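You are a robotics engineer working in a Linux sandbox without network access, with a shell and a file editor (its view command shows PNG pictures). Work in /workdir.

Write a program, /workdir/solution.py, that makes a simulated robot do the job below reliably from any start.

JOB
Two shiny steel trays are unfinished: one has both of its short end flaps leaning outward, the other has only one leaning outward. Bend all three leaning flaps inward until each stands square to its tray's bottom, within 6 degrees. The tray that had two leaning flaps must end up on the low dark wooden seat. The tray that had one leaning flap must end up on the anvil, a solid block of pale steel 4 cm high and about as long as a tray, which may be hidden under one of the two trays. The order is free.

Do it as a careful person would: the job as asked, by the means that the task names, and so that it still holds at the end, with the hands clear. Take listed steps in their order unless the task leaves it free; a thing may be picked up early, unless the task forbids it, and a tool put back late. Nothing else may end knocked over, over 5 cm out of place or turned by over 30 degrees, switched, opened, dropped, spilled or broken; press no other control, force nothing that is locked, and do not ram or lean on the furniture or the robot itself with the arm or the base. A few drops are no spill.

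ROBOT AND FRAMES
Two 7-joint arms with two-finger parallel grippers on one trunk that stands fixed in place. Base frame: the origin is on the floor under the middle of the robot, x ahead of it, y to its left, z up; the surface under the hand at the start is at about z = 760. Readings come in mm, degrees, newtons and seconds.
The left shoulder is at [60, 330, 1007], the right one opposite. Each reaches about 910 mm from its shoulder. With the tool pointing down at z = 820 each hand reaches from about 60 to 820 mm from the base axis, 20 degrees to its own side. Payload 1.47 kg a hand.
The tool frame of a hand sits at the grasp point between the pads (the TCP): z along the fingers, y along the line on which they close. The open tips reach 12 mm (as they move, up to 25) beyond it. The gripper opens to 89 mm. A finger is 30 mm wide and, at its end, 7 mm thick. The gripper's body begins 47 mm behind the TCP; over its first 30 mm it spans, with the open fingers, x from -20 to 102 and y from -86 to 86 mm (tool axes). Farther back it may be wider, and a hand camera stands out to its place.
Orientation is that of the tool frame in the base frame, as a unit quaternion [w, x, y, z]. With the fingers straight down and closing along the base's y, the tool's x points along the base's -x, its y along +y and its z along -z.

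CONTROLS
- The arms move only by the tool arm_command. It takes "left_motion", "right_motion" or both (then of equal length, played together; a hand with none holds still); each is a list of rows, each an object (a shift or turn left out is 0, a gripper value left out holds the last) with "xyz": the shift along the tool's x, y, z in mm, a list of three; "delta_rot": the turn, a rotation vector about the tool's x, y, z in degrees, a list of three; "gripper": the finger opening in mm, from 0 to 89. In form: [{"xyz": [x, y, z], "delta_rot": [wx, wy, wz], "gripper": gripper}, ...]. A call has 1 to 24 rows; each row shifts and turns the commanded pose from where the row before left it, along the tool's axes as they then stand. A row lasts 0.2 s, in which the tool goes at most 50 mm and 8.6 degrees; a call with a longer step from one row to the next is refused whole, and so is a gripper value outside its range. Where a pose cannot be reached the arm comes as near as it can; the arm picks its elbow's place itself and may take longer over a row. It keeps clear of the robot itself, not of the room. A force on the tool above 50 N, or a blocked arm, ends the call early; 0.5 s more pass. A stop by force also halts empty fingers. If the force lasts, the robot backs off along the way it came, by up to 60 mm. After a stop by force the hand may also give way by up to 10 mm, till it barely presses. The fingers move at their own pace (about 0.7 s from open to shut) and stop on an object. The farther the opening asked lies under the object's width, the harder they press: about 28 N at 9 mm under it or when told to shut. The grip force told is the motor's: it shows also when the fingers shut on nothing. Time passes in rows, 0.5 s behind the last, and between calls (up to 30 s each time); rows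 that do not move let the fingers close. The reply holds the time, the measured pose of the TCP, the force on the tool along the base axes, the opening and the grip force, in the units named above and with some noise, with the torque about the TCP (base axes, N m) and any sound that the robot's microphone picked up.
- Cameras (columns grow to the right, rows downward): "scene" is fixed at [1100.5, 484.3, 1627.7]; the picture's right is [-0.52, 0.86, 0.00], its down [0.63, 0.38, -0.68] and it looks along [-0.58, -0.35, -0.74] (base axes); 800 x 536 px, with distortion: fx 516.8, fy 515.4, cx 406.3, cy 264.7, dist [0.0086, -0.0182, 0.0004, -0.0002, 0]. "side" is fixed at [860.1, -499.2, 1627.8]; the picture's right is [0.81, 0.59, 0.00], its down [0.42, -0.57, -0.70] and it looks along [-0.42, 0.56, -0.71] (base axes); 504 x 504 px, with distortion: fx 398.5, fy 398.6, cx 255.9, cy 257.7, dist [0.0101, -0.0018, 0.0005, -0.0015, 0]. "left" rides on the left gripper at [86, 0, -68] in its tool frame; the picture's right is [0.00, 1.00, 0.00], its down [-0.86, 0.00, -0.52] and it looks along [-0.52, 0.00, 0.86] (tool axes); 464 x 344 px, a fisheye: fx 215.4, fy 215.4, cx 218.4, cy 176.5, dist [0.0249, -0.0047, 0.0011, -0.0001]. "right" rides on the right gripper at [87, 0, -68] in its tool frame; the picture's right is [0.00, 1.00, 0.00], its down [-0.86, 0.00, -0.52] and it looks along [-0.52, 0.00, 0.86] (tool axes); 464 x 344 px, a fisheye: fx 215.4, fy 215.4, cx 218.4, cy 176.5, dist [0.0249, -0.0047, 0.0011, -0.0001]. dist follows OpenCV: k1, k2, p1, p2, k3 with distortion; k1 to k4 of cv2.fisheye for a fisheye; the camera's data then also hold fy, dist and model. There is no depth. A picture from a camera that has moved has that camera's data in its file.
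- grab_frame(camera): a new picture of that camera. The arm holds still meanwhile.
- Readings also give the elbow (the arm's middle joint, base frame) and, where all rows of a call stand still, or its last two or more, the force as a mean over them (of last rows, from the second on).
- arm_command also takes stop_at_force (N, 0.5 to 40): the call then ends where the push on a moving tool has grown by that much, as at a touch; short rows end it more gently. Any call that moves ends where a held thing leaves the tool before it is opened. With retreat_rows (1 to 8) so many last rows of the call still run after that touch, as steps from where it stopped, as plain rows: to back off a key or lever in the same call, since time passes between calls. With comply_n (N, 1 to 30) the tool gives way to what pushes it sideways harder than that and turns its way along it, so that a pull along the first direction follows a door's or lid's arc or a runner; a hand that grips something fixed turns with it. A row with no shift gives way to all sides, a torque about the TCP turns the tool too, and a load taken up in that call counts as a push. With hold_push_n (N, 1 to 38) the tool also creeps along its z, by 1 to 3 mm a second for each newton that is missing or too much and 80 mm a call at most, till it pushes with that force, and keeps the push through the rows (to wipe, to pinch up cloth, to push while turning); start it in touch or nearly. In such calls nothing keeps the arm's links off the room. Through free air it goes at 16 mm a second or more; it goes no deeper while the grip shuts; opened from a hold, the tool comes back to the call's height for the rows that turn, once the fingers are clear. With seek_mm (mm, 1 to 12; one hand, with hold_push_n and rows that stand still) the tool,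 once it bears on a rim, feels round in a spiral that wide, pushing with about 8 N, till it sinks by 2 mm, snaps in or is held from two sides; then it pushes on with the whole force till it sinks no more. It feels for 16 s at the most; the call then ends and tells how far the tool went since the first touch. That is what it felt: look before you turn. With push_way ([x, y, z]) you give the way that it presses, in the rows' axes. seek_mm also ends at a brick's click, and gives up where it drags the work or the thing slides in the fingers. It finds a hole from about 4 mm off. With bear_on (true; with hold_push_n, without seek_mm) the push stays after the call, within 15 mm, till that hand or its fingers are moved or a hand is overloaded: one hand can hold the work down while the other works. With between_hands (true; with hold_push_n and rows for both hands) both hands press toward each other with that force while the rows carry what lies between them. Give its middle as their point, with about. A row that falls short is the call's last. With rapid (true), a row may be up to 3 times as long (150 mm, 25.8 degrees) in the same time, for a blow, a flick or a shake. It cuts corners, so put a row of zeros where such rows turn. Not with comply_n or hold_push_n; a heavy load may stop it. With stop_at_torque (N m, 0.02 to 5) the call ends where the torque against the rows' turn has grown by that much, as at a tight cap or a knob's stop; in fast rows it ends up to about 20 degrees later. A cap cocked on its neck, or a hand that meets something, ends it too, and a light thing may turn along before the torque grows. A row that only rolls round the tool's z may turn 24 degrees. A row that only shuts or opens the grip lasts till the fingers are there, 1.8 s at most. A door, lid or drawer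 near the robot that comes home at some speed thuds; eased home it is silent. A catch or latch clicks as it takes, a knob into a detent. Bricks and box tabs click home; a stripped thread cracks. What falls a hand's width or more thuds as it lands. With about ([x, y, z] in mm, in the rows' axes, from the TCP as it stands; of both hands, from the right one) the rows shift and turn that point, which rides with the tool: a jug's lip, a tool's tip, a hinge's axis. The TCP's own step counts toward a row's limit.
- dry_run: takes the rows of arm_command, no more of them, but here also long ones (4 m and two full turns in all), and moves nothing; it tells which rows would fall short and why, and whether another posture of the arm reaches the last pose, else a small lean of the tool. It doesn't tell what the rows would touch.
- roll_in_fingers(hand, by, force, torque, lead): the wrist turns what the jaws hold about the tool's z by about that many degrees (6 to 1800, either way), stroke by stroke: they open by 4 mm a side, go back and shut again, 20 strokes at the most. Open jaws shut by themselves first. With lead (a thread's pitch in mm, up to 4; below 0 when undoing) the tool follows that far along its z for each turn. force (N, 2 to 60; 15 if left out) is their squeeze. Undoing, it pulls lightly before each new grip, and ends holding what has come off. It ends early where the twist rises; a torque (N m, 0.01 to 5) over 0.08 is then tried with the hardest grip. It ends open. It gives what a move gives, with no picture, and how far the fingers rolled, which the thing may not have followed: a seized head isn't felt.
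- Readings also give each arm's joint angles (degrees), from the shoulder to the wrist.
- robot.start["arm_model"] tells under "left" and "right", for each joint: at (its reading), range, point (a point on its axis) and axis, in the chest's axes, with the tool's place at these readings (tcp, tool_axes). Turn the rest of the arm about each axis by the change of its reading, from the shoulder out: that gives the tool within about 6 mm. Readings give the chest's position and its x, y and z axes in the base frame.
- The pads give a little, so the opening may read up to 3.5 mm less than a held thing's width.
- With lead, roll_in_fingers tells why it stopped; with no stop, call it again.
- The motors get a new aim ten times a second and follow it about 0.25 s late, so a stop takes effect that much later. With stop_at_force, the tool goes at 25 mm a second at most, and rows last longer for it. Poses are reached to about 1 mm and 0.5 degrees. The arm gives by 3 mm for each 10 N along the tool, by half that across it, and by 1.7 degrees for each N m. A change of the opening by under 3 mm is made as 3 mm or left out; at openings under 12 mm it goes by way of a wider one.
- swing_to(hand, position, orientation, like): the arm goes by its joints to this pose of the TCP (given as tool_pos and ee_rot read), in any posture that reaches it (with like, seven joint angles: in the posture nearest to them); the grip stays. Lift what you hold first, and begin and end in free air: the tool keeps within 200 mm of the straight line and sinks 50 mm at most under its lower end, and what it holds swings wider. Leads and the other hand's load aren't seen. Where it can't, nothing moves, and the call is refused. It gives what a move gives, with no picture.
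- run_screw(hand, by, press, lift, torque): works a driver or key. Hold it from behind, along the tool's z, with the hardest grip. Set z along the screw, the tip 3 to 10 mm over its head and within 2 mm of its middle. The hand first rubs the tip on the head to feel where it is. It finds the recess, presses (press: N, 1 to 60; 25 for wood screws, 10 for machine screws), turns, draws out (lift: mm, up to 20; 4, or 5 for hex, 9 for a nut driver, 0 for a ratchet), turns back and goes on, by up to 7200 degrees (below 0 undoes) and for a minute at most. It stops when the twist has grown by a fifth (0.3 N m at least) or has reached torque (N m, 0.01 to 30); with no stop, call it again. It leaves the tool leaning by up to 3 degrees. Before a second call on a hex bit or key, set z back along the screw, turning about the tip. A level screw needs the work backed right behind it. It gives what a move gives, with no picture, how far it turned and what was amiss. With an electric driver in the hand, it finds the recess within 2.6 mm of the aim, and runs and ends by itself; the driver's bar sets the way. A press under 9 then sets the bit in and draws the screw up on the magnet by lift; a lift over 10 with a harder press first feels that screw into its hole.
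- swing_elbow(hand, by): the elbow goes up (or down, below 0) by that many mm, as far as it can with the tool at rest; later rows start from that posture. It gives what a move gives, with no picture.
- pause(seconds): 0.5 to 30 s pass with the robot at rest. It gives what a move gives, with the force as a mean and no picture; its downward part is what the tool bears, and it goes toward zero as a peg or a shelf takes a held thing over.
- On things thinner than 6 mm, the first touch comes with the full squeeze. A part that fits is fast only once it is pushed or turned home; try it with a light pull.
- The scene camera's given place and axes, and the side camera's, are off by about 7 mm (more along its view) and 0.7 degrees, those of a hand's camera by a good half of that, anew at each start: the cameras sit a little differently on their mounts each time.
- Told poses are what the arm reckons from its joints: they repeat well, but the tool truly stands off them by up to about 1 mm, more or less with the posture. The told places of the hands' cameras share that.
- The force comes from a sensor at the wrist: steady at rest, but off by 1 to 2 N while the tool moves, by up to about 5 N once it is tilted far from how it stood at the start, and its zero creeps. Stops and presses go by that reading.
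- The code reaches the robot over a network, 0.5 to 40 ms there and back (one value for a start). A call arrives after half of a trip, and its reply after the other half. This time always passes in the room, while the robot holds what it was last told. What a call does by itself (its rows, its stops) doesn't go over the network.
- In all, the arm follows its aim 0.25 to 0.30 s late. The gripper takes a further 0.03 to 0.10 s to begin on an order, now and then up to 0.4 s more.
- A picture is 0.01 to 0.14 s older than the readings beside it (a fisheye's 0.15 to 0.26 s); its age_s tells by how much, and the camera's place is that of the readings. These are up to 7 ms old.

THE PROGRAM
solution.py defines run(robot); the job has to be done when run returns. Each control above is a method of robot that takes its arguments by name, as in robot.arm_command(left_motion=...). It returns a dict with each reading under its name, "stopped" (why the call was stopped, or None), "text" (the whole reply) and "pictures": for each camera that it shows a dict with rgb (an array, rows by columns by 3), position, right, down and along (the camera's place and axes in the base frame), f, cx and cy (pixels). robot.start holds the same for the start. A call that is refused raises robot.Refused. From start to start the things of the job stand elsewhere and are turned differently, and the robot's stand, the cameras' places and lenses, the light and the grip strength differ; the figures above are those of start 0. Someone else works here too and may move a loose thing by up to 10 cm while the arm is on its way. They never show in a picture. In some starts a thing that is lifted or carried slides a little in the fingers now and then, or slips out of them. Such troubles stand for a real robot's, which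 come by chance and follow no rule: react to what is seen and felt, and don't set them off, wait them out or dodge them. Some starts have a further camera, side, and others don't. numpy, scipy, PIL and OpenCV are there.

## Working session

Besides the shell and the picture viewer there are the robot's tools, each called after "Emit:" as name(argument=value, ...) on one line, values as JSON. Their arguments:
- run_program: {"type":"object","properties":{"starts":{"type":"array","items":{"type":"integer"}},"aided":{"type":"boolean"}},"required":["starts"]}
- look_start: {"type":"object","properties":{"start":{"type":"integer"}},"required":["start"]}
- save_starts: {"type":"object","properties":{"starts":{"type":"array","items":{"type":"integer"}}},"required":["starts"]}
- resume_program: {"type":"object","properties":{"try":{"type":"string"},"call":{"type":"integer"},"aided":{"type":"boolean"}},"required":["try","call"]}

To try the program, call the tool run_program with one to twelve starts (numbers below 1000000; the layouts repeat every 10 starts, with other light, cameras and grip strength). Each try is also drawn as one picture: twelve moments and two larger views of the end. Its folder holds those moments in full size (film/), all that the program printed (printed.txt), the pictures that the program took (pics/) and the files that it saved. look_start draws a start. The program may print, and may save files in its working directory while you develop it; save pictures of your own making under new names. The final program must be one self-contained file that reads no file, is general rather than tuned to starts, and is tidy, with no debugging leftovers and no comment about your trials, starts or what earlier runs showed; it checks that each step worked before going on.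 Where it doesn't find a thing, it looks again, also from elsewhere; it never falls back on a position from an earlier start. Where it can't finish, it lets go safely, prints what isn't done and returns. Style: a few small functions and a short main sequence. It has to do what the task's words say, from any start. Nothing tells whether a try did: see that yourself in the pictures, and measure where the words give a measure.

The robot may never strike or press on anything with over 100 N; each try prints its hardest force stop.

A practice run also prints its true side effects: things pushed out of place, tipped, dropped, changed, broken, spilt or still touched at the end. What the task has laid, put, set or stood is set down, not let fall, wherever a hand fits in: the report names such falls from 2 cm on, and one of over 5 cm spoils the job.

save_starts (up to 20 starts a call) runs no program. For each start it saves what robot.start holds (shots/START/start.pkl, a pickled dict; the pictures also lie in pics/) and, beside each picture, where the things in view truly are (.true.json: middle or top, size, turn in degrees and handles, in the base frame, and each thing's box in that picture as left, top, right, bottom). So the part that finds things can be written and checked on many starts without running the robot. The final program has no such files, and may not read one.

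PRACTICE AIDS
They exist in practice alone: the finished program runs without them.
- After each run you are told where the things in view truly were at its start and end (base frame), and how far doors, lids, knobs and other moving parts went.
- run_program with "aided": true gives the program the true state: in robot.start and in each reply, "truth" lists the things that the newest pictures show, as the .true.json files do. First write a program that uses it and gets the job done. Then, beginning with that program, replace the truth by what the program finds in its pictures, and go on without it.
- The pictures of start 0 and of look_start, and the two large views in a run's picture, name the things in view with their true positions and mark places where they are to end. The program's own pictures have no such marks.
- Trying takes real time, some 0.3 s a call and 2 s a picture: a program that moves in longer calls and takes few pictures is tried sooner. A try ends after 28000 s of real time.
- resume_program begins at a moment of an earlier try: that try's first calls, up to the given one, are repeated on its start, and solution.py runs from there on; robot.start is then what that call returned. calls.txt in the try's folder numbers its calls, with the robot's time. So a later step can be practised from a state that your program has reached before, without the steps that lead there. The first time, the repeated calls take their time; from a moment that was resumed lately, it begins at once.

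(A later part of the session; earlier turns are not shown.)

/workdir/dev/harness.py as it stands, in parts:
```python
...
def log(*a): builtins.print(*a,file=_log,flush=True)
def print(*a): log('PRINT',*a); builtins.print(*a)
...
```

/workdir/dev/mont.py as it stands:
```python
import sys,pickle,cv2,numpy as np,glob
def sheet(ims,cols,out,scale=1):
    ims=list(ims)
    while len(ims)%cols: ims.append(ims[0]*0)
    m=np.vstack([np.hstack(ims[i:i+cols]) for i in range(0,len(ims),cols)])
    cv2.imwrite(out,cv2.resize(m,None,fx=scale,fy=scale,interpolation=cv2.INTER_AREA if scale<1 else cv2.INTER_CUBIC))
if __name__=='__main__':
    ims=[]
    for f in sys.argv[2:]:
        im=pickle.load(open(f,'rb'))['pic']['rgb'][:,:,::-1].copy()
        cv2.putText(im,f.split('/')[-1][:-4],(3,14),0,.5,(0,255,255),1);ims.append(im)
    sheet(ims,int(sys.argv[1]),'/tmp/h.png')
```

Emit:
run_program(starts=[40,41,44,48], aided=true)

```text
start 40: the program ran to its end; ended at 329 s after 204 calls; force stops 0; side effects: none; picture: runs/010_start40/film.png
truly, at the start (base frame, mm): end flap middle [490.0, -1.0, 821.0], turned to 62.0 degrees (shut 0.0, open 90.0); end flap middle [490.0, 201.0, 821.0], turned to 62.0 degrees (shut 0.0, open 90.0); half-closed steel tray middle [490.0, 100.0, 800.0], turned -90.0 degrees; low wooden seat middle [785.0, 311.0, 789.0], turned 153.0 degrees; unclosed steel tray middle [378.0, -129.0, 760.0], turned -165.0 degrees; anvil block top [490.0, 100.0, 800.0], turned -90.0 degrees; end flap middle [281.0, -156.0, 781.0], turned to 62.0 degrees (shut 0.0, open 90.0); long flap middle [435.0, 100.0, 824.0], turned to 90.0 degrees (shut 0.0, open 90.0); long flap middle [545.0, 100.0, 824.0], turned to 90.0 degrees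 (shut 0.0, open 90.0); steel anvil block middle [490.0, 100.0, 780.0], turned -90.0 degrees; long flap middle [363.0, -76.0, 784.0], turned to 90.0 degrees (shut 0.0, open 90.0); long flap middle [393.0, -182.0, 784.0], turned to 90.0 degrees (shut 0.0, open 90.0); end flap middle [465.0, -105.0, 784.0], turned to 90.0 degrees (shut 0.0, open 90.0); small steel tray middle [640.0, -325.0, 917.0], turned -168.0 degrees; small steel tray middle [608.0, -327.0, 811.0], turned -97.0 degrees; small steel tray middle [669.0, -394.0, 927.0], turned -150.0 degrees
truly, at the end (base frame, mm): end flap middle [865.0, 269.0, 842.0], turned to 90.6 degrees (shut 0.0, open 90.0); end flap middle [705.0, 352.0, 842.0], turned to 89.6 degrees (shut 0.0, open 90.0); half-closed steel tray middle [785.0, 311.0, 818.0], turned -27.0 degrees; low wooden seat middle [785.0, 311.0, 789.0], turned 153.0 degrees; unclosed steel tray middle [454.0, 50.0, 800.0], turned -107.0 degrees; anvil block top [490.0, 100.0, 800.0], turned -90.0 degrees; end flap middle [428.0, -36.0, 824.0], turned to 90.3 degrees (shut 0.0, open 90.0); small steel tray middle [640.0, -325.0, 917.0], turned -168.0 degrees; small steel tray middle [669.0, -394.0, 927.0], turned -150.0 degrees; small steel tray middle [608.0, -327.0, 811.0], turned -97.0 degrees; steel tray middle [653.0, -355.0, 864.0], turned -113.0 degrees; red basin middle [518.0, 703.0, 834.0], turned -81.0 degrees; end flap middle [480.0, 136.0, 824.0], turned to 90.3 degrees (shut 0.0, open 90.0); old orange basin middle [518.0, 703.0, 823.0], turned -90.0 degrees; small steel tray middle [632.0, -254.0, 781.0], turned -101.0 degrees; large steel tray middle [751.0, -459.0, 858.0], turned 67.0 degrees
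truly, parts that move: end flap turns from 0 (shut) to 90 (open) degrees: 62 at the start, 62 to 62 on the way, 62 at the end; end flap turns from 0 (shut) to 90 (open) degrees: 62 at the start, 62 to 62 on the way, 62 at the end; end flap turns from 0 (shut) to 90 (open) degrees: 62 at the start, 62 to 62 on the way, 62 at the end; long flap turns from 0 (shut) to 90 (open) degrees: 90 at the start, 90 to 90 on the way, 90 at the end; long flap turns from 0 (shut) to 90 (open) degrees: 90 at the start, 90 to 90 on the way, 90 at the end; long flap turns from 0 (shut) to 90 (open) degrees: 90 at the start, 90 to 90 on the way, 90 at the end; long flap turns from 0 (shut) to 90 (open) degrees: 90 at the start, 90 to 90 on the way, 90 at the end; end flap turns from 0 (shut) to 90 (open) degrees: 90 at the start, 90 to 90 on the way, 90 at the end
Setback: dev drop.
Setback: dev drop.
Setback: the anvil isn't where it was.
Done: the tray with two leaning flaps is square and stands on the seat.
Done: the tray with one leaning flap is square and stands on the anvil.

start 41: the program ran to its end; ended at 715 s after 488 calls; force stops 0; side effects: none; picture: runs/010_start41/film.png
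truly, at the start (base frame, mm): end flap middle [490.0, 49.0, 821.0], turned to 62.0 degrees (shut 0.0, open 90.0); end flap middle [490.0, 251.0, 821.0], turned to 62.0 degrees (shut 0.0, open 90.0); half-closed steel tray middle [490.0, 150.0, 800.0], turned -90.0 degrees; low wooden seat middle [766.0, 329.0, 789.0], turned -117.0 degrees; unclosed steel tray middle [454.0, -82.0, 760.0], turned -109.0 degrees; anvil block top [490.0, 150.0, 800.0], turned -90.0 degrees; end flap middle [421.0, -177.0, 781.0], turned to 62.0 degrees (shut 0.0, open 90.0); long flap middle [435.0, 150.0, 824.0], turned to 90.0 degrees (shut 0.0, open 90.0); long flap middle [545.0, 150.0, 824.0], turned to 90.0 degrees (shut 0.0, open 90.0); long flap middle [402.0, -64.0, 784.0], turned to 90.0 degrees (shut 0.0, open 90.0); steel anvil block middle [490.0, 150.0, 780.0], turned -90.0 degrees; long flap middle [506.0, -100.0, 784.0], turned to 90.0 degrees (shut 0.0, open 90.0); end flap middle [484.0, 3.0, 784.0], turned to 90.0 degrees (shut 0.0, open 90.0); small steel tray middle [640.0, -275.0, 917.0], turned -168.0 degrees; small steel tray middle [608.0, -277.0, 811.0], turned -97.0 degrees; small steel tray middle [669.0, -344.0, 927.0], turned -150.0 degrees
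truly, at the end (base frame, mm): end flap middle [810.0, 410.0, 842.0], turned to 90.0 degrees (shut 0.0, open 90.0); end flap middle [728.0, 249.0, 842.0], turned to 89.2 degrees (shut 0.0, open 90.0); half-closed steel tray middle [769.0, 330.0, 818.0], turned 63.0 degrees; low wooden seat middle [770.0, 329.0, 789.0], turned -116.0 degrees; unclosed steel tray middle [454.0, -82.0, 760.0], turned -109.0 degrees; anvil block top [490.0, 150.0, 800.0], turned -90.0 degrees; end flap middle [421.0, -177.0, 781.0], turned to 62.0 degrees (shut 0.0, open 90.0); small steel tray middle [669.0, -344.0, 927.0], turned -150.0 degrees; small steel tray middle [640.0, -275.0, 917.0], turned -168.0 degrees; steel tray middle [653.0, -305.0, 864.0], turned -113.0 degrees; small steel tray middle [608.0, -277.0, 811.0], turned -97.0 degrees; long flap middle [720.0, 355.0, 842.0], turned to 90.1 degrees (shut 0.0, open 90.0); steel anvil block middle [490.0, 150.0, 780.0], turned -90.0 degrees; red basin middle [518.0, 753.0, 834.0], turned -81.0 degrees; steel tray middle [691.0, -555.0, 783.0], turned -150.0 degrees; large steel tray middle [751.0, -409.0, 858.0], turned 67.0 degrees
truly, parts that move: end flap turns from 0 (shut) to 90 (open) degrees: 62 at the start, 62 to 62 on the way, 62 at the end; end flap turns from 0 (shut) to 90 (open) degrees: 62 at the start, 62 to 62 on the way, 62 at the end; end flap turns from 0 (shut) to 90 (open) degrees: 62 at the start, 62 to 62 on the way, 62 at the end; long flap turns from 0 (shut) to 90 (open) degrees: 90 at the start, 90 to 90 on the way, 90 at the end; long flap turns from 0 (shut) to 90 (open) degrees: 90 at the start, 90 to 90 on the way, 90 at the end; long flap turns from 0 (shut) to 90 (open) degrees: 90 at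 the start, 90 to 90 on the way, 90 at the end; long flap turns from 0 (shut) to 90 (open) degrees: 90 at the start, 90 to 90 on the way, 90 at the end; end flap turns from 0 (shut) to 90 (open) degrees: 90 at the start, 90 to 90 on the way, 90 at the end
Setback: dev drop.
Setback: the anvil isn't to be seen.
Setback: the tray isn't where it was.
Setback: a move was cut short (stopped in row 6 (left hand): the force on the tool changed by as much as was asked; the commanded pose now lies on the row's line, as far along as the tool got).
Setback: the fingers missed the tray's wall.
Setback: the fingers missed the tray's wall.
Setback: the anvil isn't to be seen.
Setback: the anvil isn't to be seen.
Setback: the anvil isn't to be seen.
Setback: the anvil isn't to be seen.
Setback: the anvil isn't to be seen.
Setback: the anvil isn't to be seen.
Done: the tray with two leaning flaps is square and stands on the seat.
Not done: the tray with one leaning flap isn't known to be square and on the anvil.

start 44: the program ran to its end; ended at 629 s after 379 calls; force stops 0; side effects: none; picture: runs/010_start44/film.png
truly, at the start (base frame, mm): end flap middle [540.0, -51.0, 821.0], turned to 62.0 degrees (shut 0.0, open 90.0); end flap middle [540.0, 151.0, 821.0], turned to 62.0 degrees (shut 0.0, open 90.0); half-closed steel tray middle [540.0, 50.0, 800.0], turned -90.0 degrees; low wooden seat middle [782.0, 169.0, 789.0], turned 162.0 degrees; unclosed steel tray middle [505.0, -207.0, 760.0], turned -85.0 degrees; anvil block top [540.0, 50.0, 800.0], turned -90.0 degrees; end flap middle [514.0, -308.0, 781.0], turned to 62.0 degrees (shut 0.0, open 90.0); long flap middle [485.0, 50.0, 824.0], turned to 90.0 degrees (shut 0.0, open 90.0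); long flap middle [595.0, 50.0, 824.0], turned to 90.0 degrees (shut 0.0, open 90.0); long flap middle [450.0, -212.0, 784.0], turned to 90.0 degrees (shut 0.0, open 90.0); steel anvil block middle [540.0, 50.0, 780.0], turned -90.0 degrees; end flap middle [497.0, -117.0, 784.0], turned to 90.0 degrees (shut 0.0, open 90.0); long flap middle [560.0, -202.0, 784.0], turned to 90.0 degrees (shut 0.0, open 90.0)
truly, at the end (base frame, mm): end flap middle [870.0, 140.0, 842.0], turned to 90.1 degrees (shut 0.0, open 90.0); end flap middle [700.0, 196.0, 842.0], turned to 90.7 degrees (shut 0.0, open 90.0); half-closed steel tray middle [785.0, 168.0, 818.0], turned -18.0 degrees; low wooden seat middle [782.0, 169.0, 789.0], turned 162.0 degrees; unclosed steel tray middle [527.0, -59.0, 792.0], turned -88.0 degrees; anvil block top [540.0, 50.0, 800.0], turned -90.0 degrees; end flap middle [529.0, -161.0, 777.0], turned to 62.0 degrees (shut 0.0, open 90.0); small steel tray middle [690.0, -375.0, 917.0], turned -168.0 degrees; small steel tray middle [719.0, -444.0, 927.0], turned -150.0 degrees; small steel tray middle [658.0, -377.0, 811.0], turned -97.0 degrees; red basin middle [568.0, 653.0, 834.0], turned -81.0 degrees; steel tray middle [703.0, -405.0, 864.0], turned -113.0 degrees; old orange basin middle [568.0, 653.0, 823.0], turned -90.0 degrees; small steel tray middle [682.0, -304.0, 781.0], turned -101.0 degrees
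truly, parts that move: end flap turns from 0 (shut) to 90 (open) degrees: 62 at the start, 62 to 62 on the way, 62 at the end; end flap turns from 0 (shut) to 90 (open) degrees: 62 at the start, 62 to 62 on the way, 62 at the end; end flap turns from 0 (shut) to 90 (open) degrees: 62 at the start, 62 to 62 on the way, 62 at the end; long flap turns from 0 (shut) to 90 (open) degrees: 90 at the start, 90 to 90 on the way, 90 at the end; long flap turns from 0 (shut) to 90 (open) degrees: 90 at the start, 90 to 90 on the way, 90 at the end; long flap turns from 0 (shut) to 90 (open) degrees: 90 at the start, 90 to 90 on the way, 90 at the end; end flap turns from 0 (shut) to 90 (open) degrees: 90 at the start, 90 to 90 on the way, 90 at the end; long flap turns from 0 (shut) to 90 (open) degrees: 90 at the start, 90 to 90 on the way, 90 at the end
Setback: dev drop.
Setback: dev drop.
Setback: the anvil isn't to be seen.
Setback: the anvil isn't to be seen.
Setback: the tray isn't where it was.
Setback: the anvil isn't to be seen.
Setback: a move was cut short (stopped in row 3 (right hand): the force on the tool changed by as much as was asked; the commanded pose now lies on the row's line, as far along as the tool got).
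Done: the tray with two leaning flaps is square and stands on the seat.
Not done: the tray with one leaning flap isn't known to be square and on the anvil.

start 48: the program ran to its end; ended at 1020 s after 646 calls; force stops 0; side effects: work tray was dropped, not set down; half-closed steel tray was let fall 5 cm into its place; picture: runs/010_start48/film.png
truly, at the start (base frame, mm): end flap middle [490.0, -1.0, 821.0], turned to 62.0 degrees (shut 0.0, open 90.0); end flap middle [490.0, 201.0, 821.0], turned to 62.0 degrees (shut 0.0, open 90.0); half-closed steel tray middle [490.0, 100.0, 800.0], turned -90.0 degrees; low wooden seat middle [819.0, 301.0, 789.0], turned -94.0 degrees; unclosed steel tray middle [502.0, -124.0, 760.0], turned 87.0 degrees; anvil block top [490.0, 100.0, 800.0], turned -90.0 degrees; end flap middle [507.0, -23.0, 781.0], turned to 62.0 degrees (shut 0.0, open 90.0); long flap middle [435.0, 100.0, 824.0], turned to 90.0 degrees (shut 0.0, open 90.0); long flap middle [447.0, -121.0, 784.0], turned to 90.0 degrees (shut 0.0, open 90.0); end flap middle [497.0, -214.0, 784.0], turned to 90.0 degrees (shut 0.0, open 90.0); long flap middle [545.0, 100.0, 824.0], turned to 90.0 degrees (shut 0.0, open 90.0); long flap middle [557.0, -127.0, 784.0], turned to 90.0 degrees (shut 0.0, open 90.0); steel anvil block middle [490.0, 100.0, 780.0], turned -90.0 degrees; small steel tray middle [640.0, -325.0, 917.0], turned -168.0 degrees; small steel tray middle [608.0, -327.0, 811.0], turned -97.0 degrees; small steel tray middle [669.0, -394.0, 927.0], turned -150.0 degrees
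truly, at the end (base frame, mm): end flap middle [686.0, 145.0, 810.0], turned to 89.3 degrees (shut 0.0, open 90.0); end flap middle [700.0, 325.0, 810.0], turned to 89.7 degrees (shut 0.0, open 90.0); half-closed steel tray middle [706.0, 234.0, 791.0], turned -94.0 degrees; low wooden seat middle [819.0, 301.0, 789.0], turned -94.0 degrees; unclosed steel tray middle [491.0, 102.0, 800.0], turned 90.0 degrees; anvil block top [490.0, 100.0, 800.0], turned -90.0 degrees; end flap middle [492.0, 192.0, 824.0], turned to 89.1 degrees (shut 0.0, open 90.0); small steel tray middle [640.0, -325.0, 917.0], turned -168.0 degrees; small steel tray middle [669.0, -394.0, 927.0], turned -150.0 degrees; small steel tray middle [608.0, -327.0, 811.0], turned -97.0 degrees; steel tray middle [653.0, -355.0, 864.0], turned -113.0 degrees; red basin middle [518.0, 703.0, 834.0], turned -81.0 degrees; old orange basin middle [518.0, 703.0, 823.0], turned -90.0 degrees; long flap middle [436.0, 102.0, 824.0], turned to 90.0 degrees (shut 0.0, open 90.0); small steel tray middle [632.0, -254.0, 781.0], turned -101.0 degrees; large steel tray middle [751.0, -459.0, 858.0], turned 67.0 degrees
truly, parts that move: end flap turns from 0 (shut) to 90 (open) degrees: 62 at the start, 62 to 62 on the way, 62 at the end; end flap turns from 0 (shut) to 90 (open) degrees: 62 at the start, 62 to 62 on the way, 62 at the end; end flap turns from 0 (shut) to 90 (open) degrees: 62 at the start, 62 to 62 on the way, 62 at the end; long flap turns from 0 (shut) to 90 (open) degrees: 90 at the start, 90 to 90 on the way, 90 at the end; long flap turns from 0 (shut) to 90 (open) degrees: 90 at the start, 90 to 90 on the way, 90 at the end; end flap turns from 0 (shut) to 90 (open) degrees: 90 at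 the start, 90 to 90 on the way, 90 at the end; long flap turns from 0 (shut) to 90 (open) degrees: 90 at the start, 90 to 90 on the way, 90 at the end; long flap turns from 0 (shut) to 90 (open) degrees: 90 at the start, 90 to 90 on the way, 90 at the end
Setback: dev drop.
Setback: the tray with two leaning flaps isn't to be seen.
Setback: the tray with two leaning flaps isn't to be seen.
Setback: the tray with two leaning flaps isn't to be seen.
Setback: the tray with two leaning flaps isn't to be seen.
Setback: the tray with two leaning flaps isn't to be seen.
Setback: dev drop.
Setback: the tray with two leaning flaps isn't to be seen.
Setback: the tray with two leaning flaps isn't to be seen.
Setback: the tray with two leaning flaps isn't to be seen.
Setback: the tray with two leaning flaps isn't to be seen.
Setback: the tray with two leaning flaps isn't to be seen.
Setback: the tray with two leaning flaps isn't to be seen.
Not done: the tray with two leaning flaps isn't known to be square and on the seat.
Done: the tray with one leaning flap is square and stands on the anvil.
```

```bash
cd /workdir; cat > dev/lg.py <<'E'
import sys,re
L=open(sys.argv[1]+'/log.txt').read().split('\n')
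on=len(sys.argv)<3;n=0
for l in L:
    if len(sys.argv)>2 and sys.argv[2] in l:on=True
    if on and "'rest'" not in l and not('likely_places' in l):
        if l.startswith('look'):l=re.sub(r'\[[\d., ]*\] ','',l,1) if 0 else l
        print(l[:250]);n+=1
        if len(sys.argv)>3 and n>=int(sys.argv[3]):break
E
python dev/lg.py runs/010_start40 DROP 70
```

```text
DROP at share 0.6501549878516487 [646.7 205.1 877.5]
      grip left 12 11.9 0.1 [-0.4, 0.5, -0.3]
      grip left 0 0.0 22.9 [0.0, 0.1, -0.3]
PRINT Setback: dev drop.
look 21 spot_tray left t=161.1 [90.6, 89.6, 62.0] [('h', [656.0, 231.0, 760.0], -31.0, 0), ('l', [785.0, 311.0, 789.0], 153.0, 0), ('u', [378.0, -129.0, 760.0], -165.0, 0), ('a', [490.0, 100.0, 800.0], -90.0, None)]
   near ['tray [653.5 229.8 760.3] yaw 149.6 tilt [-0.5  2.5] flaps [90.4 90.6] sup 1.00']
look 22 spot_tray left t=164.0 [90.6, 89.6, 62.0, 90.0] [('h', [656.0, 231.0, 760.0], -31.0, 0), ('l', [785.0, 311.0, 789.0], 153.0, 0), ('u', [378.0, -129.0, 760.0], -165.0, 0), ('a', [490.0, 100.0, 800.0], -90.0, None)]
   near ['tray [656.  231.2 764.6] yaw 149.5 tilt [-0.6  0.5] flaps [90.5 92.7] sup 1.00']
look 23 spot_seat left t=167.0 [90.6, 89.6, 62.0] [('h', [656.0, 231.0, 760.0], -31.0, 0), ('l', [785.0, 311.0, 789.0], 153.0, 0), ('u', [378.0, -129.0, 760.0], -165.0, 0), ('a', [490.0, 100.0, 800.0], -90.0, None)]
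   near ['seat [784.8 311.5 815.9] yaw 152.9 tilt [-0. -0.] flaps [90. 90.] sup 0.98']
look 24 plan_carry left t=169.9 [90.6, 89.6, 62.0, 90.0] [('h', [656.0, 231.0, 760.0], -31.0, 0), ('l', [785.0, 311.0, 789.0], 153.0, 0), ('u', [378.0, -129.0, 760.0], -165.0, 0), ('a', [490.0, 100.0, 800.0], -90.0, None)]
   plan left [628.1 183.8 790. ] -16 [759.8 262.5 848. ] -22 pitch 8.0 over 0 peek True
look 25 pick left t=174.8 [90.6, 89.6, 62.0, 90.0] [('h', [656.0, 231.0, 760.0], -31.0, 0), ('l', [785.0, 311.0, 789.0], 153.0, 0), ('u', [378.0, -129.0, 760.0], -165.0, 0), ('a', [490.0, 100.0, 800.0], -90.0, None)]
   confirm tray [ 0.6 -1.8  5.4] -0.3 1.0 
look 26 pick left t=179.9 [90.6, 89.6, 62.0, 90.0] [('h', [656.0, 231.0, 760.0], -31.0, 0), ('l', [785.0, 311.0, 789.0], 153.0, 0), ('u', [378.0, -129.0, 760.0], -165.0, 0), ('a', [490.0, 100.0, 800.0], -90.0, None)]
   confirm tray [-0.3 -0.5  3.8] -0.4 0.98 
      grip left 0 0.7 23.4 [-0.5, 0.4, -0.2]
look 27 bring_over left t=186.6 [90.6, 89.6, 62.0, 1.0] [('h', [798.0, 337.0, 849.0], -27.0, 0), ('l', [785.0, 311.0, 789.0], 153.0, 0), ('u', [378.0, -129.0, 760.0], -165.0, 0), ('a', [490.0, 100.0, 800.0], -90.0, None)]
   confirm seat [-1.2  0.1 -1.1] -0.1 0.89 
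      steer {'step': 4, 'stop_at_force': 5} miss 65.5 l [760.3, 262.2, 847.5] F [0.0, 0.7, 0.7] w 0.7 STOP []
      grip left 45 44.6 0.1 [0.0, 0.7, -0.6]
look 28 spot_tray left t=198.1 [90.6, 89.6, 62.0] [('h', [785.0, 311.0, 818.0], -27.0, 0), ('l', [785.0, 311.0, 789.0], 153.0, 0), ('u', [378.0, -129.0, 760.0], -165.0, 0), ('a', [490.0, 100.0, 800.0], -90.0, None)]
   near ['tray [784.1 312.2 822.8] yaw 152.8 tilt [-0.5  0.3] flaps [89.  89.6] sup 1.00']
look 29 spot_seat left t=201.0 [90.6, 89.6, 62.0] [('h', [785.0, 311.0, 818.0], -27.0, 0), ('l', [785.0, 311.0, 789.0], 153.0, 0), ('u', [378.0, -129.0, 760.0], -165.0, 0), ('a', [490.0, 100.0, 800.0], -90.0, None)]
   near ['seat [784.4 310.8 816.5] yaw 152.8 tilt [-0.  0.] flaps [90. 90.] sup 0.96']
look 30 spot_tray right t=209.7 [90.6, 89.6, 62.0, 90.0] [('h', [785.0, 311.0, 818.0], -27.0, 0), ('l', [785.0, 311.0, 789.0], 153.0, 0), ('u', [378.0, -129.0, 760.0], -165.0, 0), ('a', [490.0, 100.0, 800.0], -90.0, None)]
   near ['tray [ 376.1 -131.1  762. ] yaw 15.3 tilt [ 0.6 -0.8] flaps [91.5 60.7] sup 0.95']
      steer {'opening': 89} miss 2.8 l [465.1, 108.4, 1009.4] F [-0.4, 0.3, -0.5] w 88.9  []
look 31 spot_anvil left t=218.3 [90.6, 89.6, 62.0, 90.0] [('h', [785.0, 311.0, 818.0], -27.0, 0), ('l', [785.0, 311.0, 789.0], 153.0, 0), ('u', [378.0, -129.0, 760.0], -165.0, 0), ('a', [490.0, 100.0, 800.0], -90.0, None)]
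   near ['anvil [489.3 100.2 797.4] yaw 90.2 tilt [ 0. -0.] flaps [90. 90.] sup 0.95']
look 32 plan_carry right t=226.7 [90.6, 89.6, 62.0, 90.0] [('h', [785.0, 311.0, 818.0], -27.0, 0), ('l', [785.0, 311.0, 789.0], 153.0, 0), ('u', [378.0, -129.0, 760.0], -165.0, 0), ('a', [490.0, 100.0, 800.0], -90.0, None)]
   plan right [ 390.7 -184.1  790. ] -8 [544.3 100.4 830. ] 49 pitch 0.0 over 0 peek True
look 33 pick right t=231.0 [90.6, 89.6, 62.0, 90.0] [('h', [785.0, 311.0, 818.0], -27.0, 0), ('l', [785.0, 311.0, 789.0], 153.0, 0), ('u', [378.0, -129.0, 760.0], -165.0, 0), ('a', [490.0, 100.0, 800.0], -90.0, None)]
   confirm tray [-0.2  0.2  2.8] 0.4 0.99 
look 34 pick right t=236.1 [90.6, 89.6, 62.0, 90.0] [('h', [785.0, 311.0, 818.0], -27.0, 0), ('l', [785.0, 311.0, 789.0], 153.0, 0), ('u', [378.0, -129.0, 760.0], -165.0, 0), ('a', [490.0, 100.0, 800.0], -90.0, None)]
   confirm tray [-1.2 -1.4  4. ] 0.5 1.0 
      grip right 0 0.7 23.4 [0.1, -0.1, 0.0]
DROP at share 0.7711833434148512 [508.4  35.  859.1]
      grip right 12 11.9 0.1 [0.1, 0.0, -0.1]
      grip right 0 0.7 23.8 [0.2, 0.1, 0.0]
      steer {'step': 4, 'stop_at_force': 5} miss 77.8 r [508.6, 35.7, 859.8] F [0.2, -0.2, -0.2] w 0.7 STOP []
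      grip right 45 44.6 0.1 [0.2, 0.2, -0.2]
PRINT Setback: dev drop.
look 35 spot_tray left t=257.6 [90.6, 89.6, 62.0, 90.0] [('h', [785.0, 311.0, 818.0], -27.0, 0), ('l', [785.0, 311.0, 789.0], 153.0, 0), ('u', [457.0, 53.0, 800.0], -107.0, 0), ('a', [490.0, 100.0, 800.0], -90.0, None)]
   near ['tray [455.8  53.9 799.1] yaw 73.1 tilt [-1.   0.5] flaps [90.  61.3] sup 0.94']
look 36 plan_carry left t=260.9 [90.6, 89.6, 62.0, 90.0] [('h', [785.0, 311.0, 818.0], -27.0, 0), ('l', [785.0, 311.0, 789.0], 153.0, 0), ('u', [457.0, 53.0, 800.0], -107.0, 0), ('a', [490.0, 100.0, 800.0], -90.0, None)]
   plan left [403.1  69.9 830. ] -70 [434.3 100.  830. ] -58 pitch 0.0 over 0 peek True
look 37 pick left t=264.6 [90.6, 89.6, 62.0, 90.0] [('h', [785.0, 311.0, 818.0], -27.0, 0), ('l', [785.0, 311.0, 789.0], 153.0, 0), ('u', [457.0, 53.0, 800.0], -107.0, 0), ('a', [490.0, 100.0, 800.0], -90.0, None)]
   confirm tray [0.3 0.5 2.1] -0.1 0.95 
look 38 pick left t=269.6 [90.6, 89.6, 62.0, 90.0] [('h', [785.0, 311.0, 818.0], -27.0, 0), ('l', [785.0, 311.0, 789.0], 153.0, 0), ('u', [457.0, 53.0, 800.0], -107.0, 0), ('a', [490.0, 100.0, 800.0], -90.0, None)]
   confirm tray [0.1 1.3 3. ] -0.3 0.95 
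      grip left 0 0.7 23.4 [0.1, 0.6, -0.1]
look 39 bring_over left t=275.0 [90.6, 89.6, 62.0, 90.0] [('h', [785.0, 311.0, 818.0], -27.0, 0), ('l', [785.0, 311.0, 789.0], 153.0, 0), ('u', [536.0, 99.0, 830.0], -90.0, 0), ('a', [490.0, 100.0, 800.0], -90.0, None)]
   confirm anvil [ 0.7  1.5 -0. ] -0.1 0.66 MOVED
      steer {'step': 4, 'stop_at_force': 5} miss 48.3 l [403.6, 69.5, 830.3] F [-0.9, 0.8, 1.1] w 0.7 STOP []
      grip left 45 44.6 0.2 [-0.1, 0.6, -0.2]
PRINT Setback: the anvil isn't where it was.
look 40 spot_tray left t=287.0 [90.6, 89.6, 62.0, 90.0] [('h', [785.0, 311.0, 818.0], -27.0, 0), ('l', [785.0, 311.0, 789.0], 153.0, 0), ('u', [456.0, 53.0, 800.0], -107.0, 0), ('a', [490.0, 100.0, 800.0], -90.0, None)]
   near ['tray [454.6  53.5 799. ] yaw 73.4 tilt [-0.1  1.1] flaps [89.8 61.4] sup 0.94']
look 41 squeeze left t=292.1 [90.6, 89.6, 62.0, 90.0] [('h', [785.0, 311.0, 818.0], -27.0, 0), ('l', [785.0, 311.0, 789.0], 153.0, 0), ('u', [456.0, 53.0, 800.0], -107.0, 0), ('a', [490.0, 100.0, 800.0], -90.0, None)]
   confirm tray [ 1.1 -2.4 -0.2] -0.3 0.85 
      steer {'step': 8} miss 16.7 l [493.3, 181.3, 834.1] F [0.1, 0.2, -0.1] w 54.7 r [414.4, -79.4, 834.2] F [0.0, 0.0, 0.0] w 54.7  []
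look 42 spot_tray left t=318.0 [90.6, 89.6, 90.3, 90.3] [('h', [785.0, 311.0, 818.0], -27.0, 0), ('l', [785.0, 311.0, 789.0], 153.0, 0), ('u', [454.0, 50.0, 800.0], -107.0, 0), ('a', [490.0, 100.0, 800.0], -90.0, None)]
   near ['tray [452.7  50.4 798.8] yaw 73.2 tilt [-0.2  0.9] flaps [89.9 89.3] sup 0.96']
look 43 spot_tray left t=322.7 [90.6, 89.6, 90.3, 90.3] [('h', [785.0, 311.0, 818.0], -27.0, 0), ('l', [785.0, 311.0, 789.0], 153.0, 0), ('u', [454.0, 50.0, 800.0], -107.0, 0), ('a', [490.0, 100.0, 800.0], -90.0, None)]
   near ['tray [783.7 312.4 822.3] yaw 152.8 tilt [-0.4  0.4] flaps [89.4 89. ] sup 1.00']
look 44 spot_seat left t=325.6 [90.6, 89.6, 90.3, 90.3] [('h', [785.0, 311.0, 818.0], -27.0, 0), ('l', [785.0, 311.0, 789.0], 153.0, 0), ('u', [454.0, 50.0, 800.0], -107.0, 0), ('a', [490.0, 100.0, 800.0], -90.0, None)]
   near ['seat [784.5 310.7 816.1] yaw 153.0 tilt [-0.  0.] flaps [90. 90.] sup 0.95']
PRINT Done: the tray with two leaning flaps is square and stands on the seat.
PRINT Done: the tray with one leaning flap is square and stands on the anvil.
```

```bash
cd /workdir; sed -i 's/print(l\[:250\])/print(re.sub(r"\\[[\\d., ]*\\] \\[\\(","[(",l).replace(".0,",",").replace(".0]","]")[:230])/' dev/lg.py; python dev/lg.py runs/010_start41 DROP 62 | grep -v "^      grip"; echo; python dev/lg.py runs/010_start48 DROP 14
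```

```text
DROP at share 0.19160880658779655 [487.7 188.4 878.7]
PRINT Setback: dev drop.
look 21 spot_tray left t=145.1 [('h', [560, 179, 788], -90, 30), ('l', [766, 329, 789], -117, 0), ('u', [454, -82, 760], -109, 0), ('a', [490, 150, 800], -90, None)]
   near ['tray [576.9 176.8 757. ] yaw 88.9 tilt [0.5 0.3] flaps [83.3 83.2] sup 0.73']
look 22 spot_anvil left t=148.2 [('h', [560, 179, 788], -90, 30), ('l', [766, 329, 789], -117, 0), ('u', [454, -82, 760], -109, 0), ('a', [490, 150, 800], -90, None)]
   near []
look 23 spot_anvil left t=150.5 [('h', [560, 179, 788], -90, 30), ('l', [766, 329, 789], -117, 0), ('u', [454, -82, 760], -109, 0), ('a', [490, 150, 800], -90, None)]
   near []
look 26 spot_anvil left t=165.0 [('h', [560, 179, 788], -90, 30), ('l', [766, 329, 789], -117, 0), ('u', [454, -82, 760], -109, 0), ('a', [490, 150, 800], -90, None)]
   near []
look 29 spot_anvil left t=178.1 [('h', [560, 179, 788], -90, 30), ('l', [766, 329, 789], -117, 0), ('u', [454, -82, 760], -109, 0), ('a', [490, 150, 800], -90, None)]
   near []
look 32 spot_anvil left t=191.4 [('h', [560, 179, 788], -90, 30), ('l', [766, 329, 789], -117, 0), ('u', [454, -82, 760], -109, 0), ('a', [490, 150, 800], -90, None)]
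   near []
PRINT Setback: the anvil isn't to be seen.
look 33 spot_tray left t=193.8 [('h', [560, 179, 788], -90, 30), ('l', [766, 329, 789], -117, 0), ('u', [454, -82, 760], -109, 0), ('a', [490, 150, 800], -90, None)]
   near ['tray [576.8 177.3 780.5] yaw 89.2 tilt [0.7 1. ] flaps [88.1 88.6] sup 0.80']
look 34 spot_seat left t=198.1 [('h', [560, 179, 788], -90, 30), ('l', [766, 329, 789], -117, 0), ('u', [454, -82, 760], -109, 0), ('a', [490, 150, 800], -90, None)]
   near ['seat [766.  328.2 816. ] yaw 62.3 tilt [0. 0.] flaps [90. 90.] sup 0.98']
look 35 plan_carry left t=201.6 [('h', [560, 179, 788], -90, 30), ('l', [766, 329, 789], -117, 0), ('u', [454, -82, 760], -109, 0), ('a', [490, 150, 800], -90, None)]
   plan left [522.3 178.3 811.5] 107 [717.3 353.8 848. ] 60 pitch -1.0 over 0 peek True
look 36 pick left t=206.0 [('h', [560, 179, 788], -90, 30), ('l', [766, 329, 789], -117, 0), ('u', [454, -82, 760], -109, 0), ('a', [490, 150, 800], -90, None)]
   confirm tray [-11.5  -0.6  -4.7] -0.9 0.33 MOVED
PRINT Setback: the tray isn't where it was.
look 37 spot_tray left t=209.7 [('h', [560, 179, 788], -90, 30), ('l', [766, 329, 789], -117, 0), ('u', [454, -82, 760], -109, 0), ('a', [490, 150, 800], -90, None)]
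   near ['tray [576.6 176.8 778.4] yaw 89.2 tilt [0.8 1. ] flaps [87.7 87.5] sup 0.80']
look 38 spot_seat left t=214.1 [('h', [560, 179, 788], -90, 30), ('l', [766, 329, 789], -117, 0), ('u', [454, -82, 760], -109, 0), ('a', [490, 150, 800], -90, None)]
   near ['seat [765.9 328.  816.3] yaw 62.3 tilt [0. 0.] flaps [90. 90.] sup 0.98']
look 39 plan_carry left t=217.6 [('h', [560, 179, 788], -90, 30), ('l', [766, 329, 789], -117, 0), ('u', [454, -82, 760], -109, 0), ('a', [490, 150, 800], -90, None)]
   plan left [522.2 178.1 809.4] 107 [717.2 353.6 848. ] 60 pitch -1.0 over 0 peek True
look 40 pick left t=221.9 [('h', [560, 179, 788], -90, 30), ('l', [766, 329, 789], -117, 0), ('u', [454, -82, 760], -109, 0), ('a', [490, 150, 800], -90, None)]
   confirm tray [-12.   -0.4  -2.8] -0.9 0.34 
      steer {'step': 10, 'stop_at_force': 6} miss 13.6 l [522.8, 178.6, 823] F [-0.3, -0.5, 1.1] w 45.1 STOP []
PRINT Setback: a move was cut short (stopped in row 6 (left hand): the force on the tool changed by as much as was asked; the commanded pose now lies on the row's line, as far along as the tool got).
look 41 spot_tray left t=231.8 [('h', [560, 179, 788], -90, 30), ('l', [766, 329, 789], -117, 0), ('u', [454, -82, 760], -109, 0), ('a', [490, 150, 800], -90, None)]
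   near ['tray [577.  176.9 777.9] yaw 89.3 tilt [0.6 1. ] flaps [87.3 87.2] sup 0.80']
look 42 spot_anvil left t=235.0 [('h', [560, 179, 788], -90, 30), ('l', [766, 329, 789], -117, 0), ('u', [454, -82, 760], -109, 0), ('a', [490, 150, 800], -90, None)]
   near []
look 43 spot_anvil left t=237.4 [('h', [560, 179, 788], -90, 30), ('l', [766, 329, 789], -117, 0), ('u', [454, -82, 760], -109, 0), ('a', [490, 150, 800], -90, None)]
   near []
look 46 spot_anvil left t=251.5 [('h', [560, 179, 788], -90, 30), ('l', [766, 329, 789], -117, 0), ('u', [454, -82, 760], -109, 0), ('a', [490, 150, 800], -90, None)]
   near ['anvil [488.1 149.2 797.8] yaw 89.6 tilt [ 0. -0.] flaps [90. 90.] sup 0.74']
look 47 plan_carry left t=254.5 [('h', [560, 179, 788], -90, 30), ('l', [766, 329, 789], -117, 0), ('u', [454, -82, 760], -109, 0), ('a', [490, 150, 800], -90, None)]
   plan left [632.5 176.5 806.9] 104 [543.1 148.7 830. ] 110 pitch -1.0 over 0 peek True
look 48 pick left t=259.2 [('h', [560, 179, 788], -90, 30), ('l', [766, 329, 789], -117, 0), ('u', [454, -82, 760], -109, 0), ('a', [490, 150, 800], -90, None)]
   confirm tray [-2.2  2.4  9.4] -0.0 0.86 
look 49 pick left t=264.9 [('h', [560, 179, 788], -90, 30), ('l', [766, 329, 789], -117, 0), ('u', [454, -82, 760], -109, 0), ('a', [490, 150, 800], -90, None)]
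   confirm tray [-1.1  0.6 -3.5] -0.2 0.74 
PRINT Setback: the fingers missed the tray's wall.
      steer {'step': 20} miss 4.8 l [631.5, 176.6, 925.8] F [-0.5, -0.6, 0.7] w 45.1  []
look 50 spot_tray left t=276.1 [('h', [571, 178, 785], -90, 26), ('l', [766, 329, 789], -117, 0), ('u', [454, -82, 760], -109, 0), ('a', [490, 150, 800], -90, None)]
   near ['tray [587.  178.2 781.2] yaw 89.0 tilt [-0.2  0.3] flaps [90.2 90.2] sup 0.82']
look 51 spot_seat left t=279.9 [('h', [571, 178, 785], -90, 26), ('l', [766, 329, 789], -117, 0), ('u', [454, -82, 760], -109, 0), ('a', [490, 150, 800], -90, None)]
   near ['seat [766.4 328.  816. ] yaw 62.3 tilt [ 0. -0.] flaps [90. 90.] sup 0.97']
look 52 plan_carry left t=283.3 [('h', [571, 178, 785], -90, 26), ('l', [766, 329, 789], -117, 0), ('u', [454, -82, 760], -109, 0), ('a', [490, 150, 800], -90, None)]
   plan left [642.2 177.2 810.9] -76 [717.7 353.5 848. ] 60 pitch -0.0 over 0 peek True
look 53 pick left t=287.0 [('h', [571, 178, 785], -90, 26), ('l', [766, 329, 789], -117, 0), ('u', [454, -82, 760], -109, 0), ('a', [490, 150, 800], -90, None)]
   confirm tray [-0.7 -1.8  9.6] 0.7 0.86 

DROP at share 0.7692281252297319 [688.2 258.5 876.9]
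      grip left 12 12.0 0.1 [-0.3, -0.3, 0.5]
      grip left 0 0.0 22.6 [-0.2, -0.2, 0.6]
PRINT Setback: dev drop.
look 21 spot_tray left t=151.5 [('h', [706, 234, 791], -94, 34), ('l', [819, 301, 789], -94, 0), ('u', [502, -124, 760], 87, 0), ('a', [490, 100, 800], -90, None)]
   near []
look 22 spot_tray left t=155.0 [('h', [706, 234, 791], -94, 34), ('l', [819, 301, 789], -94, 0), ('u', [502, -124, 760], 87, 0), ('a', [490, 100, 800], -90, None)]
   near []
look 25 spot_tray right t=168.8 [('h', [706, 234, 791], -94, 34), ('l', [819, 301, 789], -94, 0), ('u', [502, -124, 760], 87, 0), ('a', [490, 100, 800], -90, None)]
   near ['tray [ 499.  -123.2  757.9] yaw 86.9 tilt [-0.   1.7] flaps [59.2 88. ] sup 1.00']
      steer {'opening': 89} miss 2.8 r [378, -429.9, 1082] F [0, 0.2, 0] w 88.4  []
look 26 spot_tray left t=176.7 [('h', [706, 234, 791], -94, 34), ('l', [819, 301, 789], -94, 0), ('u', [502, -124, 760], 87, 0), ('a', [490, 100, 800], -90, None)]
   near []
look 29 spot_tray right t=191.6 [('h', [706, 234, 791], -94, 34), ('l', [819, 301, 789], -94, 0), ('u', [502, -124, 760], 87, 0), ('a', [490, 100, 800], -90, None)]
```

```bash
cd /workdir/dev; python lg.py ../runs/010_start44 "t=2" 200 | grep -A60 "DROP" | grep -v "^      grip" | grep -A1 -E "DROP|spot_tray|PRINT" | cut -c1-200 | head -40; ls ../runs/010_start44 | tr '\n' ' ' | cut -c1-1500;  python mont.py 3 ../runs/010_start41/v{21,22,33,49}_*.pkl ../runs/010_start48/v{21,22}_*.pkl ../runs/010_start40/v{35,39,42}_*.pkl
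```

```text
DROP at share 0.6630522537397289 [670.   95.6 879.1]
      steer {'step': 4, 'stop_at_force': 5} miss 96.1 l [670.3, 95.5, 878.1] F [-0.4, 0.2, 0] w 0.9 STOP []
PRINT Setback: dev drop.
look 21 spot_tray left t=158.1 [('h', [709, 135, 818], -42, 0), ('l', [782, 169, 789], 162, 0), ('u', [505, -207, 760], -85, 0), ('a', [540, 50, 800], -90, None)]
   near ['tray [709.6 141.  825.5] yaw 138.6 tilt [-1.4 -3.6] flaps [92.8 92.2] sup 1.00']
--
look 27 spot_tray left t=192.4 [('h', [785, 168, 818], -18, 0), ('l', [782, 169, 789], 162, 0), ('u', [505, -207, 760], -85, 0), ('a', [540, 50, 800], -90, None)]
   near ['tray [785.2 171.6 822.5] yaw 161.6 tilt [-1.6 -1.2] flaps [87.3 92.9] sup 1.00']
--
look 29 spot_tray right t=204.0 [('h', [785, 168, 818], -18, 0), ('l', [782, 169, 789], 162, 0), ('u', [505, -207, 760], -85, 0), ('a', [540, 50, 800], -90, None)]
   near ['tray [ 502.7 -206.6  757.7] yaw 95.0 tilt [-0.7  1.3] flaps [88.9 60.7] sup 0.99']
--
DROP at share 0.6564325352671991 [581.4 -35.7 859.5]
      steer {'step': 4, 'stop_at_force': 5} miss 77.3 r [581.3, -35.6, 859.3] F [-0.2, -1.1, 0.3] w 0.9 STOP []
PRINT Setback: dev drop.
look 34 spot_tray right t=247.9 [('h', [785, 168, 818], -18, 0), ('l', [782, 169, 789], 162, 0), ('u', [527, -59, 792], -88, 20), ('a', [540, 50, 800], -90, None)]
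   near ['tray [523.4 -63.5 763. ] yaw 93.0 tilt [-0.4  1.4] flaps [95.  67.2] sup 0.81']
--
PRINT Setback: the anvil isn't to be seen.
look 47 spot_tray right t=323.4 [('h', [785, 168, 818], -18, 0), ('l', [782, 169, 789], 162, 0), ('u', [527, -59, 792], -88, 20), ('a', [540, 50, 800], -90, None)]
   near ['tray [524.5 -62.5 763.7] yaw 92.6 tilt [-0.2  0.4] flaps [94.  67.7] sup 0.82']
--
PRINT Setback: the anvil isn't to be seen.
look 60 spot_tray right t=400.9 [('h', [785, 168, 818], -18, 0), ('l', [782, 169, 789], 162, 0), ('u', [527, -59, 792], -88, 20), ('a', [540, 50, 800], -90, None)]
   near ['tray [524.  -59.5 769.2] yaw 92.6 tilt [-0.5  0.3] flaps [85.2 62.6] sup 0.83']
--
PRINT Setback: the tray isn't where it was.
look 75 spot_tray right t=488.4 [('h', [785, 168, 818], -18, 0), ('l', [782, 169, 789], 162, 0), ('u', [527, -59, 792], -88, 20), ('a', [540, 50, 800], -90, None)]
   near ['tray [524.3 -62.1 762.5] yaw 92.6 tilt [-0.3  0.5] flaps [94.4 66.5] sup 0.80']
calls.txt film film.png log.txt pics printed.txt solution.py v01_likely_places.pkl v02_likely_places.pkl v03_spot_tray.pkl v04_spot_tray.pkl v05_likely_places.pkl v06_likely_places.pkl v07_spot_tray.pkl v08_calibrate.pkl v09_calibrate.pkl v10_calibrate.pkl v11_calibrate.pkl v12_spot_tray.pkl v13_squeeze.pkl v14_spot_tray.pkl v15_likely_places.pkl v16_likely_places.pkl v17_spot_seat.pkl v18_plan_carry.pkl v19_pick.pkl v20_pick.pkl v21_spot_tray.pkl v22_spot_seat.pkl v23_plan_carry.pkl v24_pick.pkl v25_pick.pkl v26_bring_over.pkl v27_spot_tray.pkl v28_spot_seat.pkl v29_spot_tray.pkl v30_spot_anvil.pkl v31_plan_carry.pkl v32_pick.pkl v33_pick.pkl v34_spot_tray.pkl v35_spot_anvil.pkl v36_spot_anvil.pkl v37_likely_places.pkl v38_likely_places.pkl v39_spot_anvil.pkl v40_likely_places.pkl v41_likely_places.pkl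 v42_spot_anvil.pkl v43_spot_anvil.pkl v44_likely_places.pkl v45_likely_places.pkl v46_spot_anvil.pkl v47_spot_tray.pkl v48_spot_anvil.pkl v49_spot_anvil.pkl v50_likely_places.pkl v51_likely_places.pkl v52_spot_anvil.pkl v53_likely_places.pkl v54_likely_places.pkl v55_spot_anvil.pkl v56_spot_anvil.pkl v57_likely_places.pkl v58_likely_places.pkl v59_spot_anvil.pkl v60_spot_tray.pkl v61_spot_anvil.pkl v62_spot_anvil.pkl v63_likely_places.pkl v64_likely_places.pkl v65_spot_anvil.pkl v66_likely_places.pkl v67_likely_places.pkl v68_spot_anvil.pkl v69_spot_anvil.pkl v70_likely_places.pkl v71_likely_places.pkl v72_spot_anvil.pkl v73_plan_carry.pkl v74_pick.pkl v75_spot_tray.pkl v76_sp
```

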